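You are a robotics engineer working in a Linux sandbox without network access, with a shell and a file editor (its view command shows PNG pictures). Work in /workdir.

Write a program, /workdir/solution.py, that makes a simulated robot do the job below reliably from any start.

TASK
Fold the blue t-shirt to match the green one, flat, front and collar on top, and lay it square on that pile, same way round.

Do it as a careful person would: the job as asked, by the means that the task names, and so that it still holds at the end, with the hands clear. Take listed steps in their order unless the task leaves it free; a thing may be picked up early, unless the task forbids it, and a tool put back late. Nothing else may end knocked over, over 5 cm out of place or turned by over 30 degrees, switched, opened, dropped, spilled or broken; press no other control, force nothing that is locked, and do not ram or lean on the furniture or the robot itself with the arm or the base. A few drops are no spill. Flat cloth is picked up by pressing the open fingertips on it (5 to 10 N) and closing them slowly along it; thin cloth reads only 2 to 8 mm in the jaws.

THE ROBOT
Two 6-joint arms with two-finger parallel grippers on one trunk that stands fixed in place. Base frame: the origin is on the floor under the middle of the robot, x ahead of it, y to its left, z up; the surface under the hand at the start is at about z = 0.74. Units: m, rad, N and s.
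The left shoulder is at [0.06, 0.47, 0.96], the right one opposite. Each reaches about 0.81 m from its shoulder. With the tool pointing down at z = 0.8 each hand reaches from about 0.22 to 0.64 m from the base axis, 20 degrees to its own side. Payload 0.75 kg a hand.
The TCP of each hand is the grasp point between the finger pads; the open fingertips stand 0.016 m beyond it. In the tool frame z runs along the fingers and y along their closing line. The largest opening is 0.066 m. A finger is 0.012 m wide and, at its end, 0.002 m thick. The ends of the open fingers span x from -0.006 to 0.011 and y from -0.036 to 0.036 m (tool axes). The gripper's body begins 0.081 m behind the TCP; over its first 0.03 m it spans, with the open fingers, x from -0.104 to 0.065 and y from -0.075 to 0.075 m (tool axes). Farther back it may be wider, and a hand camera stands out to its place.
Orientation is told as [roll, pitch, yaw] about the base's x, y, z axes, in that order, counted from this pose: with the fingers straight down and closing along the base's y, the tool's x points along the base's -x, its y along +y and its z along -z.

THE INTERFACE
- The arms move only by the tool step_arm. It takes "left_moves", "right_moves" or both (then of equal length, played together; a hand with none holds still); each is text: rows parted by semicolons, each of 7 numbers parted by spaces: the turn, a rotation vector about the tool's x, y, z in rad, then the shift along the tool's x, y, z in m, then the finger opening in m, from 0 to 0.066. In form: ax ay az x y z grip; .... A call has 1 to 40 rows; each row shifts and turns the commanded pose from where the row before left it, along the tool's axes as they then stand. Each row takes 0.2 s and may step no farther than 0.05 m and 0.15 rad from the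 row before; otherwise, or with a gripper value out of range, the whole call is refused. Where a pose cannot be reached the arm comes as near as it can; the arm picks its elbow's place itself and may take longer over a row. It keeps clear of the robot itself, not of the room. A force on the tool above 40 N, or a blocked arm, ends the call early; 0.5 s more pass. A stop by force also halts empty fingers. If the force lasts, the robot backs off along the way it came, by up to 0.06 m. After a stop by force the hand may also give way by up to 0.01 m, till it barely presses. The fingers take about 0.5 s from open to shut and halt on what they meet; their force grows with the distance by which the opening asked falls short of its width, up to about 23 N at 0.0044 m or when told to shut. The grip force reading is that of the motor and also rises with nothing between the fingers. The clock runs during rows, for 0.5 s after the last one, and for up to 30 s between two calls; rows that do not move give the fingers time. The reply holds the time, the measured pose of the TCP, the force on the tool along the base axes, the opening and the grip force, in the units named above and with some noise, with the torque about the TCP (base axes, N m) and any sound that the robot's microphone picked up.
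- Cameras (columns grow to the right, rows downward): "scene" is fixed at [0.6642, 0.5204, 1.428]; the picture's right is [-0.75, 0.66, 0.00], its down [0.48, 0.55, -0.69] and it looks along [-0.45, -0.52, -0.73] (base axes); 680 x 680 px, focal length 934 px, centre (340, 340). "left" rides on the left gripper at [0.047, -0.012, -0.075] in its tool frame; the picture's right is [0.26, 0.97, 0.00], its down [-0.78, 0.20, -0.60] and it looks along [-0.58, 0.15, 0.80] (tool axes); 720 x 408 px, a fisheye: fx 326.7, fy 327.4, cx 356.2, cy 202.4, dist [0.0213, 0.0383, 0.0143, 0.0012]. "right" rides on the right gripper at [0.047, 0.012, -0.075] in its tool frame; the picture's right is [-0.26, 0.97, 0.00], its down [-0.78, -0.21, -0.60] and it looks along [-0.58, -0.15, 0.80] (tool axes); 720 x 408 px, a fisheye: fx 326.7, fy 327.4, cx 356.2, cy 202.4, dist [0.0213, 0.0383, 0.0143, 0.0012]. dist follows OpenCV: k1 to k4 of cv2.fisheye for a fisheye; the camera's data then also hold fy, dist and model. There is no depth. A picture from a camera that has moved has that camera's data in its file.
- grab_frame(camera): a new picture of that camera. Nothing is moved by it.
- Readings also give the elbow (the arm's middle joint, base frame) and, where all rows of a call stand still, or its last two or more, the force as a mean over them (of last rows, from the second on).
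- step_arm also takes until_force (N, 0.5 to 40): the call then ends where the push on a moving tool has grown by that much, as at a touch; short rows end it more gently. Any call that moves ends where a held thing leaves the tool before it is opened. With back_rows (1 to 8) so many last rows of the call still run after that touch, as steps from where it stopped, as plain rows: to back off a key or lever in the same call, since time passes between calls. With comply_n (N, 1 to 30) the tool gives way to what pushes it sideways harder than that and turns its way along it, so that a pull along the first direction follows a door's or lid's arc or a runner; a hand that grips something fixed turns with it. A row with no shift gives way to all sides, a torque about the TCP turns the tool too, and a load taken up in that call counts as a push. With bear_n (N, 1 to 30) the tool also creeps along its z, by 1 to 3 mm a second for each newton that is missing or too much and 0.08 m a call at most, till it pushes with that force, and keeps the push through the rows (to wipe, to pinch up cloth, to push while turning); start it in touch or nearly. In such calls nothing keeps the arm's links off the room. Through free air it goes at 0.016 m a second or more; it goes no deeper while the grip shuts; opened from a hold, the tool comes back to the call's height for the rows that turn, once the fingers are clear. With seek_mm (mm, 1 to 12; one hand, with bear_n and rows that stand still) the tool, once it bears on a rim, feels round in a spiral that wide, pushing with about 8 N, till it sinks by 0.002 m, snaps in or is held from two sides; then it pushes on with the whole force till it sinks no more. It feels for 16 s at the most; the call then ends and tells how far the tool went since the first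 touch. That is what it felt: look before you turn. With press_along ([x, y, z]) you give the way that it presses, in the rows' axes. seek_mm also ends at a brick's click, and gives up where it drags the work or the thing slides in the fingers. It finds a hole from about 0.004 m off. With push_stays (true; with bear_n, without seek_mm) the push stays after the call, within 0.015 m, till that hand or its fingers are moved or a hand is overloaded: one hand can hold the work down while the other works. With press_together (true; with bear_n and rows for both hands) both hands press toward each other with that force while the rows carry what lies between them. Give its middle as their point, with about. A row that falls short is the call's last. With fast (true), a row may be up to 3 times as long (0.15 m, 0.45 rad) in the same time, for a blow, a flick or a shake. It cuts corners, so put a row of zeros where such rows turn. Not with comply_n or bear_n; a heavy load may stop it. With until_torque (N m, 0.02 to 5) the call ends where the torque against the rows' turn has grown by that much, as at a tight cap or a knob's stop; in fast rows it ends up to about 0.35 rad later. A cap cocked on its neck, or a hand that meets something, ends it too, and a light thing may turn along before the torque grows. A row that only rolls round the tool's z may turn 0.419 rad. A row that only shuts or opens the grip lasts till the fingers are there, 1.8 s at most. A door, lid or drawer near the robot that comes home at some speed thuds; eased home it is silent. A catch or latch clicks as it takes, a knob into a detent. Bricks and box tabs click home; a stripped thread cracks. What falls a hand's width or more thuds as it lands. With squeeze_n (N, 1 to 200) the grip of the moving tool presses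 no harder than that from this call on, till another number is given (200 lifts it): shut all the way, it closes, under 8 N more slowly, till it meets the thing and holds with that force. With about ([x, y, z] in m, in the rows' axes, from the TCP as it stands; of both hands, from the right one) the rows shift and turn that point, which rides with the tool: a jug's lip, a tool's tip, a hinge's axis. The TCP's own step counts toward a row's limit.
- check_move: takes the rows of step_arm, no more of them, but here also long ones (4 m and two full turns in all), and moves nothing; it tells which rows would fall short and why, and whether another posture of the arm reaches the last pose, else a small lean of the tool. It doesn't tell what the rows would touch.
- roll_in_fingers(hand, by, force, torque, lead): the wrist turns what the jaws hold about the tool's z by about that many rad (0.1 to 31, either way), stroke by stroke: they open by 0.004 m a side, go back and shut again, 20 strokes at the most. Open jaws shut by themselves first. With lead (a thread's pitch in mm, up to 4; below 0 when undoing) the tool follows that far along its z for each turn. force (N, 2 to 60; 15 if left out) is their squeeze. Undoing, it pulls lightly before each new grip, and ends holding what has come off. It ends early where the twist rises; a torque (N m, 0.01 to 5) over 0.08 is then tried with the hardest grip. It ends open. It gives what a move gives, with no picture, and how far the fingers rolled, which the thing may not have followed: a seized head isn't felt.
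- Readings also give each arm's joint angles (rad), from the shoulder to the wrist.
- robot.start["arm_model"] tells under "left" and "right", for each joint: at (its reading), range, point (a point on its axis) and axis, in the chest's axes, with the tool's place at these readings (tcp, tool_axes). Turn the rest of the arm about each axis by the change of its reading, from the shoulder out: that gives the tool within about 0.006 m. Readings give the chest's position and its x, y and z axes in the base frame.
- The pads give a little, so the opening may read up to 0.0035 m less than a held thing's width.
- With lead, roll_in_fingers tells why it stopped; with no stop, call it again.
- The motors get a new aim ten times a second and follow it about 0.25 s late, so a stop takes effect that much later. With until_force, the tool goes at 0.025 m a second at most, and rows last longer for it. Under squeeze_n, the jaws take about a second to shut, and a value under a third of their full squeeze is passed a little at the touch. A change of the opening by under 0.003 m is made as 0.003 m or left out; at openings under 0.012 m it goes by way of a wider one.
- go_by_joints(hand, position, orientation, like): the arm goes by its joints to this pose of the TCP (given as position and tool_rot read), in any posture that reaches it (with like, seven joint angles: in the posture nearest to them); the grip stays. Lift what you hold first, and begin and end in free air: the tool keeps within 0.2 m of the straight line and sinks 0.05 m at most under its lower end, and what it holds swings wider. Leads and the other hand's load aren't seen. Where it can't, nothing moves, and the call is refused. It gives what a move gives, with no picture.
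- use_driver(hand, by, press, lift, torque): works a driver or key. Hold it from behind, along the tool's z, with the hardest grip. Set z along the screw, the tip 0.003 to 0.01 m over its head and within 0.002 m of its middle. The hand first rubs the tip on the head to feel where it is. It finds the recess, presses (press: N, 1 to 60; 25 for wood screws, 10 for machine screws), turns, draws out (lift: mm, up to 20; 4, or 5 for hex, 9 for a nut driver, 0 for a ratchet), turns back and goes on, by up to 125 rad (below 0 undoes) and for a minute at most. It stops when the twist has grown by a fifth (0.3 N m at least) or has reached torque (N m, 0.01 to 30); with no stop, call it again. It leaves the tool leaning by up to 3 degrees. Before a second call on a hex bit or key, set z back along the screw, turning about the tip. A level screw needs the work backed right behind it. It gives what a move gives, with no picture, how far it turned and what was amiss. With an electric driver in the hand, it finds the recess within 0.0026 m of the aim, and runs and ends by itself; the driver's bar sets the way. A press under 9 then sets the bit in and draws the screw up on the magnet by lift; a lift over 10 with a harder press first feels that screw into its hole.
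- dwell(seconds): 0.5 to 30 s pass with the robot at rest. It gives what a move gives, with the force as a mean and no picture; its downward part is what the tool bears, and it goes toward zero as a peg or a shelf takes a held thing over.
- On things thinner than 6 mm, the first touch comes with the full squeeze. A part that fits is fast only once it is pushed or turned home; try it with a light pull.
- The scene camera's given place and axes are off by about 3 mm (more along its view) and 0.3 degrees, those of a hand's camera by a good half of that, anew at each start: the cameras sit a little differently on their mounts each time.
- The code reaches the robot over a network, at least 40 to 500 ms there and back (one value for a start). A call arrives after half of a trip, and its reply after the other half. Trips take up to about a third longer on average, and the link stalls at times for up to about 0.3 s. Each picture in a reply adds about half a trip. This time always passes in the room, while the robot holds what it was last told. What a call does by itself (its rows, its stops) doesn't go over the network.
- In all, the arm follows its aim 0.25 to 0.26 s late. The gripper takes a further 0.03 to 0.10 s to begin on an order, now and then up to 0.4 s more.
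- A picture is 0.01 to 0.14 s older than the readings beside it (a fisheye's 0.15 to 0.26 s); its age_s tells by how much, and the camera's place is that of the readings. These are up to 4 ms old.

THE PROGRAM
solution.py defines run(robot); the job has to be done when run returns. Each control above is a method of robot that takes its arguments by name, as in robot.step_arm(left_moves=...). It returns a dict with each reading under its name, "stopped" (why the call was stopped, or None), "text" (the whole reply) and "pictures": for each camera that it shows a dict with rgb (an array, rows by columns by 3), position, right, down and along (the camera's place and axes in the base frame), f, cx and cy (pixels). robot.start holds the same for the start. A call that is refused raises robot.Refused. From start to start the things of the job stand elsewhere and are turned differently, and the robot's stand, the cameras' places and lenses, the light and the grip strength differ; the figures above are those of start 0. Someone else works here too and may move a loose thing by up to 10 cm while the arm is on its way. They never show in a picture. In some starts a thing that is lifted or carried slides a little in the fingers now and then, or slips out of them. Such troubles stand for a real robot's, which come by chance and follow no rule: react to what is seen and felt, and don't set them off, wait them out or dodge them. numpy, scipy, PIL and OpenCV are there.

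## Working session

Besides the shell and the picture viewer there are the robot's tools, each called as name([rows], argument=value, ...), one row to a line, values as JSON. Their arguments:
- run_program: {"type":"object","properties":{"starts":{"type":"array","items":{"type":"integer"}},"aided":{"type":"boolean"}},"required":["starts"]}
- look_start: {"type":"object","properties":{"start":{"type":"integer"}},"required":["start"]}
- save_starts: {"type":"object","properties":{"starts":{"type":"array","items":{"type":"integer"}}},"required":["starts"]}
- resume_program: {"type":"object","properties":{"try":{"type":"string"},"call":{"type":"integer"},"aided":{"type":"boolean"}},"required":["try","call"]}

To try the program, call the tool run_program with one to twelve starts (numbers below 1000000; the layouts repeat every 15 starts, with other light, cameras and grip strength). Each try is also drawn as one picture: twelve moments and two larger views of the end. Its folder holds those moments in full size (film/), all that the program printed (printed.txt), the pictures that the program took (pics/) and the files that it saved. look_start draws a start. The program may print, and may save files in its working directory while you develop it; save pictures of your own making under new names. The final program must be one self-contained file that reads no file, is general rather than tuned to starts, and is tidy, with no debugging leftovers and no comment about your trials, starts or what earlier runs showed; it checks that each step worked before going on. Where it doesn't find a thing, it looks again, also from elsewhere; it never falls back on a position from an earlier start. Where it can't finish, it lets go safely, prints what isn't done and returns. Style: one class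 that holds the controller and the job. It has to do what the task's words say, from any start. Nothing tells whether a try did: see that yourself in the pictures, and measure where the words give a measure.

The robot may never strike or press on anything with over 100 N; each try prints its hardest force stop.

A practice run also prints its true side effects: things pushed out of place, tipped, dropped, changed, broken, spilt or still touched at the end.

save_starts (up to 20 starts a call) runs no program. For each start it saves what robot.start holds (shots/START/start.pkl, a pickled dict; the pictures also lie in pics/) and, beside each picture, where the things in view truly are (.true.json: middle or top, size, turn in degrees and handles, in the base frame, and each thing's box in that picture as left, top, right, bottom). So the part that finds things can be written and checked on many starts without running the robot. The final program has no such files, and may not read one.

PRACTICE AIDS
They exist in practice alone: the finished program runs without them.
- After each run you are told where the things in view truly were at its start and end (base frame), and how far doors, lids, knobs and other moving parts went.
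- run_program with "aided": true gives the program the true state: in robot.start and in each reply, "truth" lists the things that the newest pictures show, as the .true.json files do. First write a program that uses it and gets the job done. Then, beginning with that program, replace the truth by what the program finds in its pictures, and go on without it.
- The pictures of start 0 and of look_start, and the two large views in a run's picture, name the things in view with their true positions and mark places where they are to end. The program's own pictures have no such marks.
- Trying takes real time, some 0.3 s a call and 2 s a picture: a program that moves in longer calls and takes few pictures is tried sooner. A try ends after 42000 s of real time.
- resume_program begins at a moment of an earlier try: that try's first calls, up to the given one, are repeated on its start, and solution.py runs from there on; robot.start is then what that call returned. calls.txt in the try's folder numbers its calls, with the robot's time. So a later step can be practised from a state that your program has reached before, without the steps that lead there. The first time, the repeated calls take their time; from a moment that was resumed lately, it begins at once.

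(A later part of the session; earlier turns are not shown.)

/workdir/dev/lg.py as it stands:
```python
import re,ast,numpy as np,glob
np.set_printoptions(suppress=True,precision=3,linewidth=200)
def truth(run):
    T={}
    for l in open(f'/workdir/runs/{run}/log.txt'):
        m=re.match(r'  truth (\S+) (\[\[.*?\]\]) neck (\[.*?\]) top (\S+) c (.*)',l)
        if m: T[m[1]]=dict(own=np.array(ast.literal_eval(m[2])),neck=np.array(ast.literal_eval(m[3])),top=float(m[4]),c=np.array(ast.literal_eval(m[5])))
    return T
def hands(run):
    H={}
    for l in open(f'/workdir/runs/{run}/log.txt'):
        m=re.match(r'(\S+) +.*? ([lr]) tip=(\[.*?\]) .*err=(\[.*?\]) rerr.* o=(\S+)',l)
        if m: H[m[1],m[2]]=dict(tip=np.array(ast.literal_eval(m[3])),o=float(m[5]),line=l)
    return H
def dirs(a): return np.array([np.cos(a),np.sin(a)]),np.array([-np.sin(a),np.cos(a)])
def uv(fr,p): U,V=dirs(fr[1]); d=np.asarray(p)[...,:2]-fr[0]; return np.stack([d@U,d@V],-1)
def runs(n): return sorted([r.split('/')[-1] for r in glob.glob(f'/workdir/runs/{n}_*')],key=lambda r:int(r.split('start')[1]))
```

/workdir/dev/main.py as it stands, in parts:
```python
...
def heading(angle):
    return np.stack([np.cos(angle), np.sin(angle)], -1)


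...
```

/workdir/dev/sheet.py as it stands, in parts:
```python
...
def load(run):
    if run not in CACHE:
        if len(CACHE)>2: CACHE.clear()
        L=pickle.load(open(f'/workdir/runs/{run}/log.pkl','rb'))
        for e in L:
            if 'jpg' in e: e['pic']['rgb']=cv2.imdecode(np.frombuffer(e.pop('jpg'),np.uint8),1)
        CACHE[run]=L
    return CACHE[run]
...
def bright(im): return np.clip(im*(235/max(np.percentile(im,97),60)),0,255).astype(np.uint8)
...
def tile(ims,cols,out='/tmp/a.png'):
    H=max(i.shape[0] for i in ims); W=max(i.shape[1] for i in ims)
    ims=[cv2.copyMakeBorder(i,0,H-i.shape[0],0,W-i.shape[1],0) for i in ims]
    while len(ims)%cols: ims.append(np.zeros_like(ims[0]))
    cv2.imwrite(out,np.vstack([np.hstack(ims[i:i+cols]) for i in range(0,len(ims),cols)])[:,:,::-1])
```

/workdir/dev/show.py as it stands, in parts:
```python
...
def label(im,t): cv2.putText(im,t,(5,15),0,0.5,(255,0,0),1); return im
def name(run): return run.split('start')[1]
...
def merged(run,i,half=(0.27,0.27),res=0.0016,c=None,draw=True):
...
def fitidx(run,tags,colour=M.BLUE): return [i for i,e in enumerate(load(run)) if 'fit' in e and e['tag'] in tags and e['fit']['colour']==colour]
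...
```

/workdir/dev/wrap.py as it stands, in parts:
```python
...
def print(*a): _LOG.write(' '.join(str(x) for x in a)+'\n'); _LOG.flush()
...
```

View /tmp/a.png

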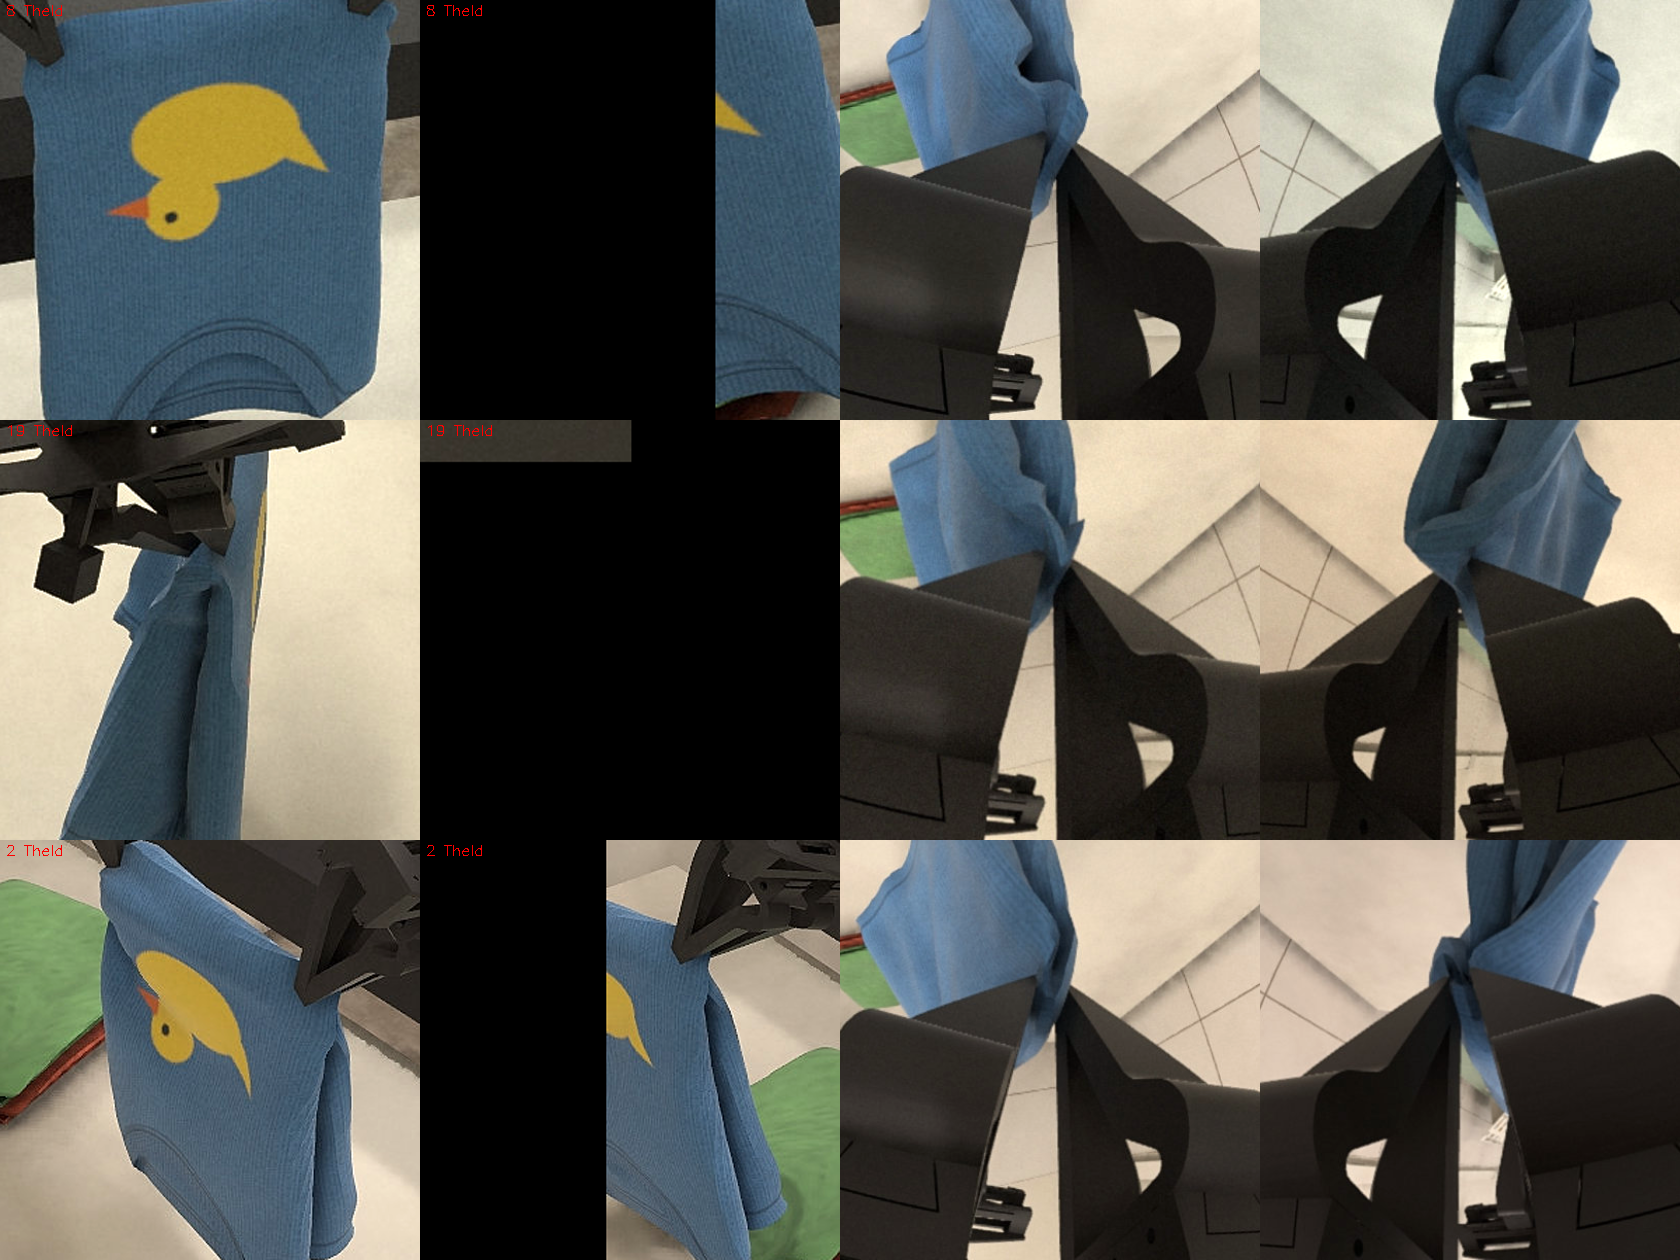

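```bash
cd /workdir/dev; cat > hang.py <<'E'
import re,ast,sys,numpy as np
from lg import runs
for n in sys.argv[1:]:
  for r in runs(n):
    L=open(f'/workdir/runs/{r}/log.txt').read().split('\n'); prev=''; o=[]; tips={}
    for l in L:
        m=re.match(r'  (T\w+) .* ([lr]) tip=(\[.*?\]) .* o=(\S+)',l)
        if m: prev=m[1]; tips[m[2]]=np.array(ast.literal_eval(m[3]))
        m=re.match(r'  truth T (\[\[.*?\]\]) neck (\[.*?\]) top (\S+) c (.*)',l)
        if m and len(tips)==2 and prev in('Tpress','Theld'):
            own,neck=np.array(ast.literal_eval(m[1])),np.array(ast.literal_eval(m[2])); a,b=tips['l'],tips['r']; e=(a-b)/np.linalg.norm(a-b); f=np.cross(e,[0,0,1])
            d=lambda p:'(%d,%d,%d)'%tuple(np.array([(p-neck)@f,(p-neck)@e,p[2]-neck[2]])*1000)
            o.append(f'{prev[1:]} {d(own[0])}{d(own[1])}'+(f' sl{d(own[2])}{d(own[3])}' if len(o)in(0,2) else ''))
    print(r[9:],' | '.join(o[:4]))
E
python hang.py 016; grep -vE "truth|^\{" ../runs/017_start13/log.txt | cut -c1-200; grep -E "SHORT|BRING" ../runs/017_start11/log.txt | cut -c1-250
```

```text
0 press (22,-35,5)(-50,-33,8) sl(52,-95,13)(-44,-87,10) | held (-65,-182,-79)(-29,-99,-181) | held (-69,-166,-78)(-57,-54,-136) sl(-23,-33,-189)(-17,-87,-64) | held (77,-159,-1)(89,-48,6)
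1 press (28,31,13)(30,-67,19) sl(102,71,13)(93,-63,10) | held (-20,41,45)(-33,-77,40) | held (-23,34,43)(-35,-92,41) sl(-15,42,59)(-1,-54,76) | held (-77,57,16)(-71,-86,6)
2 press (8,33,3)(24,-38,7) sl(96,73,12)(95,-52,9) | held (-16,46,20)(-28,-51,32) | held (-20,45,21)(-26,-61,28) sl(-11,68,96)(-12,-49,77) | held (-29,55,4)(-49,-57,10)
3 press (40,17,9)(25,-30,7) sl(85,52,17)(82,-36,11) | held (-27,51,53)(-30,-61,38) | held (-21,45,47)(-33,-70,39) sl(-20,41,68)(-14,-44,64) | held (-66,128,3)(-71,-74,-3)
5 press (23,33,7)(22,-22,5) sl(101,49,5)(91,-75,17) | held (-28,62,35)(-25,-33,34) | held (-20,57,32)(-32,-45,30) sl(-1,37,67)(-29,-50,100) | held (-47,74,6)(-52,-47,11)
8 press (24,11,2)(21,-46,4) sl(86,47,15)(96,-60,12) | held (-27,46,33)(-29,-62,30) | held (-10,44,31)(-31,-89,21) sl(-22,17,47)(-4,-61,75) | held (-51,82,6)(-52,-72,13)
9 press (15,10,2)(26,-70,8) sl(93,33,14)(100,-72,13) | held (-25,20,26)(-18,-82,34) | held (-25,26,21)(-23,-79,41) sl(-19,25,79)(-6,-80,96) | held (-36,35,3)(-42,-101,7)
11 press (21,17,10)(68,-42,21) sl(117,78,14)(82,-52,13) | press (23,18,10)(67,-45,22) | press (23,20,10)(68,-43,22) sl(118,79,14)(82,-51,13) | press (24,18,10)(67,-45,21)
19 press (21,29,4)(21,-59,10) sl(98,58,14)(99,-47,7) | held (-34,69,33)(-27,-69,25) | held (-34,69,30)(-35,-82,21) sl(-27,49,72)(-15,-56,82) | held (-51,97,2)(-36,-81,8)
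21 press (21,21,2)(15,-34,4) sl(99,56,11)(81,-66,8) | held (-24,30,34)(-28,-44,20) | held (-26,26,33)(-31,-63,18) sl(-19,44,76)(-13,-62,78) | held (-56,62,4)(-39,-60,12)
22 press (28,33,7)(16,-35,4) sl(101,60,17)(76,-56,8) | held (-26,54,36)(-20,-40,22) | held (-27,54,29)(-26,-49,24) sl(-15,62,75)(-5,-47,89) | held (-57,66,9)(-30,-61,7)
25 press (-28,-31,5)(-67,73,16) sl(-95,-71,15)(-97,41,5) | press (-32,-28,6)(-56,81,16)
CAL {'left': [-0.0, 0.2, -0.0, 1.4, -0.3, -1.8], 'right': [0.7, -0.1, -0.2, -2.0, -0.8, 0.4]} fr=[0.241, 0.242] -7.4 cuts=[nan, nan, nan, nan, nan, nan] t 14.9
FIT cal green 2 1.0 fr=[0.059, -0.285] 5.4 cuts=[222.0, 77.0, 91.0, 232.0, 93.0, 95.0] box=[0.396, -0.258] 7.0 [0.223, 0.178] t=24.7 w=52 c=18
  pile {'green': ([0.394, -0.259], 6.0), 'red': ([0.396, -0.264], 3.0)}
FIT cal blue 2 1.0 fr=[0.238, 0.24] -7.1 cuts=[nan, nan, nan, nan, nan, nan] t=29.1 w=62 c=21
BRING [0.04 0.  ]
FIT pre blue 2 0.92 fr=[0.238, 0.243] -7.4 cuts=[nan, nan, nan, nan, nan, nan] t=40.3 w=143 c=27
BRING [0.04 0.  ]
FIT pre blue 2 0.9 fr=[0.238, 0.243] -7.4 cuts=[nan, nan, nan, nan, nan, nan] t=51.8 w=235 c=33
BRING [0.04 0.  ]
FIT pre blue 2 0.89 fr=[0.238, 0.242] -7.4 cuts=[nan, nan, nan, nan, nan, nan] t=63.4 w=334 c=39
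BRING [0.04 0.  ]
FIT pre blue 2 0.87 fr=[0.237, 0.243] -7.4 cuts=[nan, nan, nan, nan, nan, nan] t=75.0 w=434 c=45
BRING [0.04 0.  ]
FIT pre blue 2 0.87 fr=[0.238, 0.244] -7.5 cuts=[nan, nan, nan, nan, nan, nan] t=86.6 w=526 c=51
Not done: a side of the shirt could not be folded in
  predown    c=51 t=86.6 w=526 l tip=[0.492, 0.404, 1.033] rot=[-90, 0, 0] err=[-1, -1, 3] F=[-5.7, 1.0, -2.8] o=0.066
  predown    c=51 t=86.6 w=526 r tip=[0.425, -0.078, 1.013] rot=[90, 3, 3] err=[0, 2, -17] F=[-1.0, -0.9, -3.4] o=0.066
END 93.7 {'blue': {'name': 'blue t-shirt', 'centre': [0.483, 0.212, 0.744], 'corners': [[0.614, 0.447, 0.741], [0.327, 0.395, 0.742], [0.292, 0.077, 0.742], [0.549, -0.053, 0.742]], 'top_z': 0.773, 'o
SHORT pre 49 ['stopped in row 3 (right hand): the force on the tool passed its limit at 40 N (the readings are from after the stop); the commanded pose is now the measured one']
BRING [0.04 0.  ]
BRING [0.04 0.  ]
```

View /workdir/runs/017_start13/film.png

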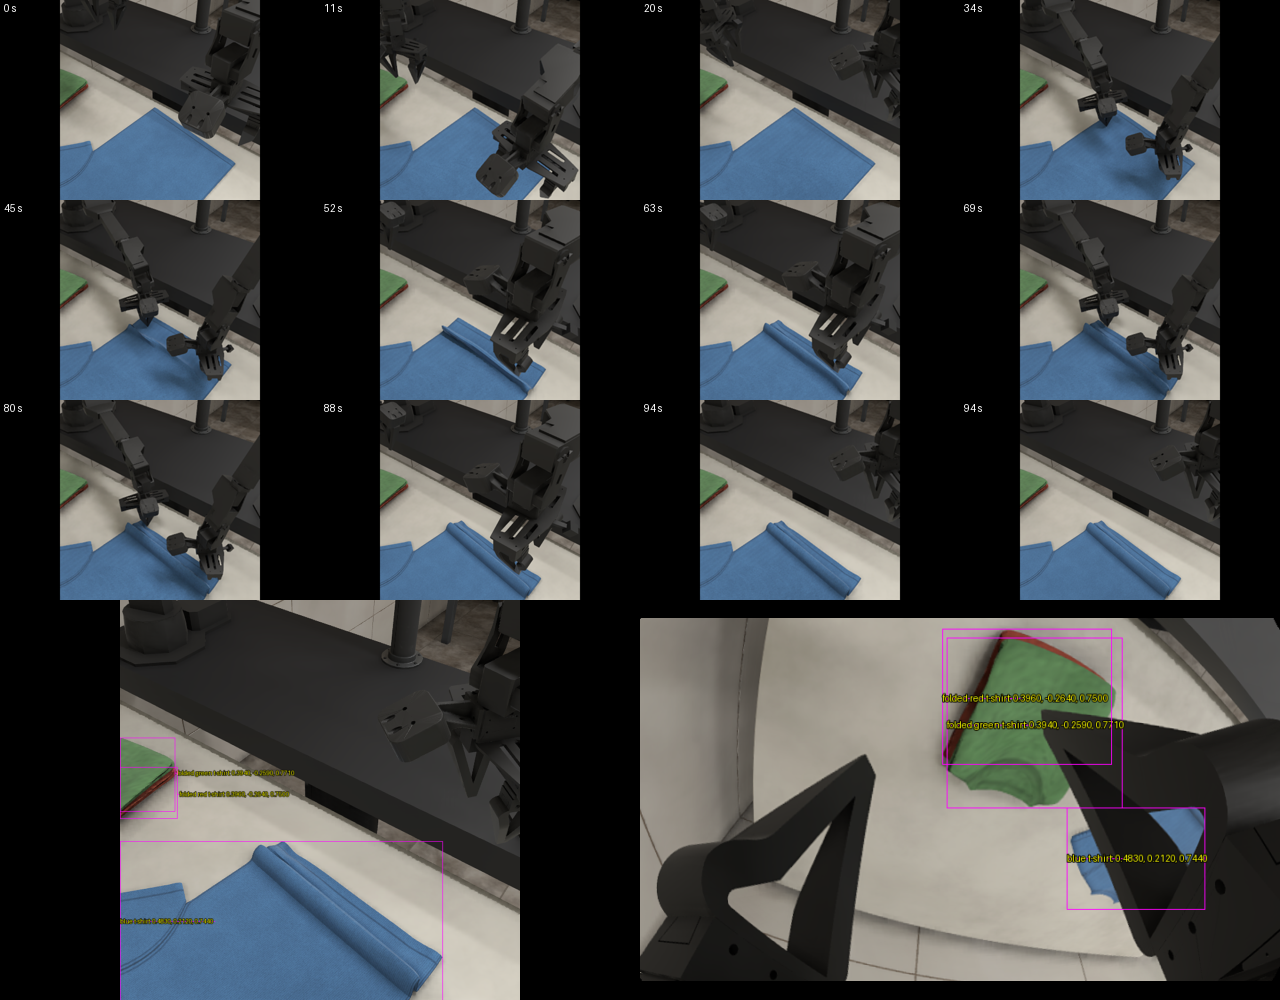

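```bash
cd /workdir/dev; cat > flap.py <<'E'
import re,ast,sys,numpy as np
from lg import runs
import main as M
for n in sys.argv[1:]:
  for r in runs(n):
    L=open(f'/workdir/runs/{r}/log.txt').read().split('\n'); o=[]; prev=''; tips={}; ang=0
    for i,l in enumerate(L):
        m=re.match(r'CREASE (\S+) \[(.*?)\]',l)
        if m: o.append(f'[{m[1]} {(np.array(m[2].split(),float)*1000).astype(int)}]')
        m=re.match(r'  (\w+) .* ([lr]) tip=(\[.*?\]) .* o=(\S+)',l)
        if m: prev=m[1]
        m=re.match(r'FIT (\S+) blue .*fr=(\[.*?\]) (\S+) cuts=(\[.*?\])',l)
        if m: prev='fit'+m[1]; cuts=m[4]; ang=float(m[3])
        t=re.match(r'  truth \S+ (\[\[.*?\]\]) neck (\[.*?\]) top (\S+) c (.*)',l)
        if t and prev in('fitR','fitL','fitH','Hshut','Hdown','fitT'):
            own,neck,c=(np.array(ast.literal_eval(t[k])) for k in(1,2,4)); gap=np.linalg.norm(own[0,:2]-own[1,:2]); s=np.sign((own[1,:2]-own[0,:2])@M.heading(np.radians(ang+90)))*(-1 if prev=='fitT' else 1)
            if prev in('fitR','fitL'): o.append(f"{prev[3:]} {cuts.replace('.0','').replace(', ',' ').replace('nan nan nan','-')}"+(f' gap {s*gap*1000:.0f}' if 'nan' not in cuts else ''))
            else: o.append(f'{prev} {s*gap*1000:.0f}')
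            prev=''
    print(r[9:],' '.join(o))
E
python flap.py 016 017
```

```text
0 [-1 [77 93]] R [- 10 80 99] [1 [86 80]] L [2 79 90 12 92 97] gap 52 Hshut 59 Hdown 75 fitH 75 fitT -112
1 [-1 [74 90]] R [- 9 81 81] [1 [82 82]] L [5 87 79 19 89 83] gap 74 Hshut 59 Hdown 91 fitH 93 fitT 144
2 [-1 [76 92]] R [- 3 77 83] [1 [87 84]] L [12 82 84 9 79 86] gap 52 Hshut 61 Hdown 67 fitH 69 fitT 114
3 [-1 [76 92]] R [- 7 77 90] [1 [87 80]] L [11 60 82 20 92 95] gap 50 Hshut 51 Hdown 53 fitH 52 fitT 205
5 [1 [75 91]] L [7 64 82 -] [-1 [89 82]] R [4 68 84 10 91 76] gap 37 Hshut 40 Hdown 65 fitH 56 fitT 122
8 [-1 [77 93]] R [- 5 77 79] [1 [88 87]] L [4 74 91 9 84 81] gap 43 Hshut 49 Hdown 67 fitH 58 fitT 154
9 [-1 [76 92]] R [- 8 73 70] [1 [88 89]] L [3 81 96 7 92 70] gap 41 Hshut 55 Hdown 73 fitH 81 fitT 137
11 R [- -] R [- -] R [- -] [-1 [75 91]] R [- 8 64 82] [1 [89 83]] L [13 90 73 13 64 84] gap 39 Hshut 49 Hdown 84 fitH 79 fitT -77 fitT -77 fitT -77 fitT -80 fitT -80
19 [-1 [75 91]] R [- 10 79 88] [1 [84 80]] L [5 79 81 15 88 85] gap 45 Hshut 50 Hdown 96 fitH 90 fitT 181
21 [-1 [76 92]] R [- 7 66 87] [1 [90 82]] L [6 76 88 10 73 88] gap 21 Hshut 24 Hdown 56 fitH 59 fitT 125
22 [-1 [77 93]] R [- 4 78 89] [1 [88 82]] L [7 82 80 9 79 91] gap 41 Hshut 62 Hdown 82 fitH 72 fitT 129
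25 [-1 [77 93]] R [- 5 86 88] [1 [83 82]] L [10 88 69 10 82 94] gap 52 Hshut 57 Hdown 113 fitH 118
0 [-1 [82 93]] R [- 12 89 94] [1 [84 82]] L [5 73 96 16 102 92] gap 106 Hshut 117 Hdown 127 fitH 125 fitT 92
1 [-1 [79 90]] R [- 10 86 74] [1 [82 88]] L [-6 78 109 17 99 39] gap 71 Hshut 65 Hdown 127 fitH 134 fitH 134 fitT -136 fitT -142 fitT -142
2 [-1 [81 92]] R [- 4 81 82] [1 [88 87]] L [13 82 91 9 79 86] gap 90 Hshut 100 Hdown 107 fitH 109 fitT 142
3 [-1 [81 92]] R [- 11 83 91] [1 [86 82]] L [13 67 75 21 90 100] gap 23 Hshut 19 Hdown 28 fitH 18 fitT 27
4 [-1 [81 92]] R [- 11 82 71] [1 [88 92]] L [6 72 94 13 92 72] gap 26 Hshut 36 Hdown 65 fitH 55 fitT 109
5 [1 [80 91]] L [6 65 84 -] [-1 [92 83]] R [6 68 84 11 90 96] gap 41 Hshut 36 Hdown 58 fitH 55 fitT -55 fitT -55 fitT 49
8 [-1 [82 93]] R [- 5 85 83] [1 [87 87]] L [7 75 91 9 90 85] gap 29 Hshut 40 Hdown 63 fitH 57 fitT 48
9 [-1 [81 92]] R [- 7 80 75] [1 [88 89]] L [6 87 90 8 95 75] gap 73 Hshut 84 Hdown 95 fitH 95 fitT -98 fitT 92
11 [-1 [81 92]] R [- 9 77 91] [1 [89 81]] L [9 88 66 13 70 91] gap 34 Hshut 50 Hdown 78 fitH 78 fitT 141
12 [-1 [82 93]] R [- 7 89 75] [1 [84 91]] L [8 69 86 8 91 80] gap 31 Hshut 35 Hdown 43 fitH 43 fitT -45 fitT 61
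13 
25 [-1 [82 93]] R [- 6 89 92] [1 [85 82]] L [10 86 73 9 86 99] gap 41 Hshut 58 Hdown 92 fitH 91 fitT 131
```

```bash
cd /workdir/dev; python - <<'E'
from show import *
from lg import runs
ims=[]
for r in runs('017'):
    ii=fitidx(r,['R','L'])
    if ii: ims.append(merged(r,ii[-1],(0.26,0.14),0.0011,draw=False))
tile(ims,6)
E
```

```text
(no output)
```

View /tmp/a.png

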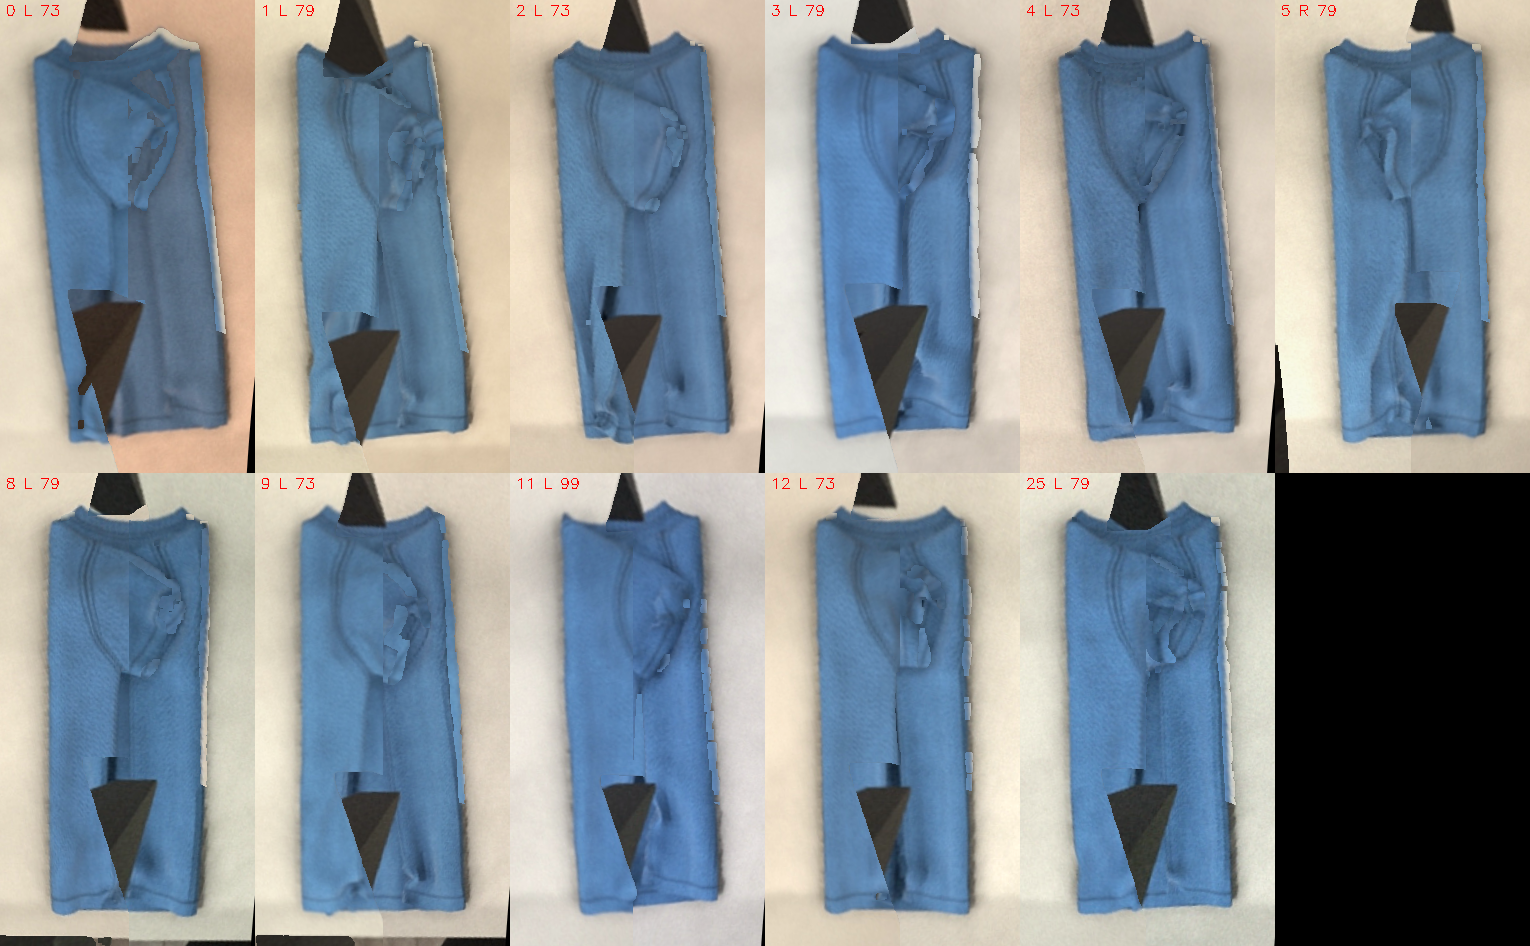

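```bash
cd /workdir/dev; python - <<'E'
from show import *
ims=[]
for r in ('017_start1','016_start25','017_start3','017_start8'):
    L=[e for e in load(r) if e['tag'] in('Hpress','Hshut','Hheld','Hdown') and e['cam']=='left']
    sel=[[e for e in L if e['tag']==t][-1] for t in('Hpress','Hshut')]+[e for e in L if e['tag']=='Hheld'][:2]
    for e in sel: ims.append(label(bright(e['pic']['rgb'])[20:340,150:570].copy(),f'{name(r)} {e["tag"]} {e["last"]["left_opening"]}'))
tile(ims,4)
E
for r in 017_start1 016_start25 017_start3 017_start8 016_start1; do grep -E "^CAL|Hpress|Hshut|shift H" ../runs/$r/log.txt | cut -c1-170; done
```

```text
CAL {'left': [1.5, 1.9, -3.1, -3.5, 4.8, -3.7], 'right': [-0.1, -0.6, 1.2, -1.0, -0.3, -1.5]} fr=[0.298, 0.06] 11.4 cuts=[nan, nan, nan, nan, nan, nan] t 13.4
  shift H left [ 2. -5.]
  shift H right [ 0. -1.]
  Hpress     c=84 t=102.0 w=894 l tip=[0.283, 0.078, 0.744] rot=[-101, -5, -36] err=[0, -2, 7] F=[-3.1, 2.9, 4.5] o=0.0475
  Hpress     c=84 t=102.0 w=894 r tip=[0.295, -0.061, 0.748] rot=[110, -10, 35] err=[-1, 4, 11] F=[-3.4, -3.7, 9.3] o=0.048
  Hshut      c=87 t=104.3 w=949 l tip=[0.285, 0.077, 0.744] rot=[-101, -5, -36] err=[3, -3, 7] F=[-1.7, 2.6, 4.9] o=0.0018
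  Hshut      c=87 t=104.3 w=949 r tip=[0.297, -0.059, 0.749] rot=[110, -10, 36] err=[2, 6, 12] F=[-2.6, -2.5, 9.4] o=0.0032
CAL {'left': [0.1, 0.7, -1.1, -1.5, -0.2, -3.0], 'right': [0.2, 0.2, -0.5, -2.4, 1.5, 0.6]} fr=[0.236, 0.232] -17.0 cuts=[nan, nan, nan, nan, nan, nan] t 12.0
  shift H left [3. 2.]
  shift H right [ 1. -1.]
  Hpress     c=84 t=86.0 w=1102 l tip=[0.283, 0.087, 0.745] rot=[-106, -8, -35] err=[2, -2, 8] F=[-6.3, 9.7, 15.4] o=0.0488
  Hpress     c=84 t=86.0 w=1102 r tip=[0.285, -0.05, 0.749] rot=[105, -7, 37] err=[0, 4, 12] F=[-3.7, -3.9, 7.9] o=0.0481
  Hshut      c=87 t=87.8 w=1151 l tip=[0.287, 0.085, 0.746] rot=[-105, -7, -36] err=[5, -4, 9] F=[-2.6, 1.3, 11.2] o=0.0022
  Hshut      c=87 t=87.8 w=1151 r tip=[0.288, -0.049, 0.75] rot=[104, -7, 37] err=[3, 5, 13] F=[-0.2, -0.7, 11.3] o=0.0044
CAL {'left': [0.8, 1.8, -2.9, -3.5, -0.8, 0.1], 'right': [-1.4, -0.6, 0.1, 1.2, -0.6, 0.5]} fr=[0.218, 0.198] -4.7 cuts=[nan, nan, nan, nan, nan, nan] t 12.5
  shift H left [  2. -11.]
  shift H right [1. 0.]
  Hpress     c=84 t=96.7 w=917 l tip=[0.276, 0.059, 0.744] rot=[-105, -7, -36] err=[2, -2, 7] F=[-3.2, 5.1, 10.9] o=0.048
  Hpress     c=84 t=96.7 w=917 r tip=[0.286, -0.051, 0.751] rot=[107, -8, 36] err=[1, 5, 14] F=[-3.6, -3.8, 9.4] o=0.0478
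  Hshut      c=87 t=98.6 w=966 l tip=[0.28, 0.058, 0.745] rot=[-104, -6, -36] err=[5, -3, 8] F=[-0.3, 2.0, 8.8] o=0.0019
  Hshut      c=87 t=98.6 w=966 r tip=[0.288, -0.05, 0.752] rot=[106, -8, 36] err=[3, 6, 15] F=[-3.2, -2.2, 8.8] o=0.0046
CAL {'left': [-0.7, 0.1, 0.3, 2.4, -0.6, 1.8], 'right': [0.1, 0.5, -1.3, -1.1, 1.5, -2.3]} fr=[0.285, 0.178] 4.0 cuts=[nan, nan, nan, nan, nan, nan] t 12.8
  shift H left [2. 1.]
  shift H right [ 5. -0.]
  Hpress     c=84 t=95.1 w=864 l tip=[0.278, 0.088, 0.746] rot=[-106, -8, -36] err=[1, -1, 9] F=[-3.4, 4.0, 10.9] o=0.0483
  Hpress     c=84 t=95.1 w=864 r tip=[0.279, -0.045, 0.751] rot=[105, -8, 36] err=[2, 5, 14] F=[-2.1, -3.2, 8.9] o=0.0483
  Hshut      c=87 t=97.0 w=914 l tip=[0.281, 0.086, 0.747] rot=[-106, -8, -36] err=[5, -3, 10] F=[-0.8, 1.6, 9.3] o=0.0041
  Hshut      c=87 t=97.0 w=914 r tip=[0.282, -0.043, 0.752] rot=[105, -7, 37] err=[5, 6, 15] F=[-0.7, -1.5, 7.5] o=0.0032
CAL {'left': [1.5, 1.9, -3.1, -3.5, 4.8, -3.7], 'right': [0.0, -0.8, 1.4, -1.1, -0.5, -1.5]} fr=[0.298, 0.06] 11.5 cuts=[nan, nan, nan, nan, nan, nan] t 13.4
  shift H left [  4. -13.]
  shift H right [-2. -2.]
  Hpress     c=84 t=101.3 w=1268 l tip=[0.28, 0.066, 0.744] rot=[-101, -5, -36] err=[1, -1, 7] F=[-2.0, 2.2, 5.0] o=0.048
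  Hpress     c=84 t=101.3 w=1268 r tip=[0.297, -0.066, 0.748] rot=[109, -10, 35] err=[0, 4, 11] F=[-2.5, -3.8, 7.8] o=0.0483
  Hshut      c=87 t=104.0 w=1335 l tip=[0.282, 0.066, 0.744] rot=[-101, -5, -36] err=[3, -1, 7] F=[-0.2, 1.4, 5.0] o=0.002
  Hshut      c=87 t=104.0 w=1335 r tip=[0.3, -0.065, 0.749] rot=[109, -10, 36] err=[3, 5, 12] F=[-1.5, -3.0, 8.1] o=0.0047
```

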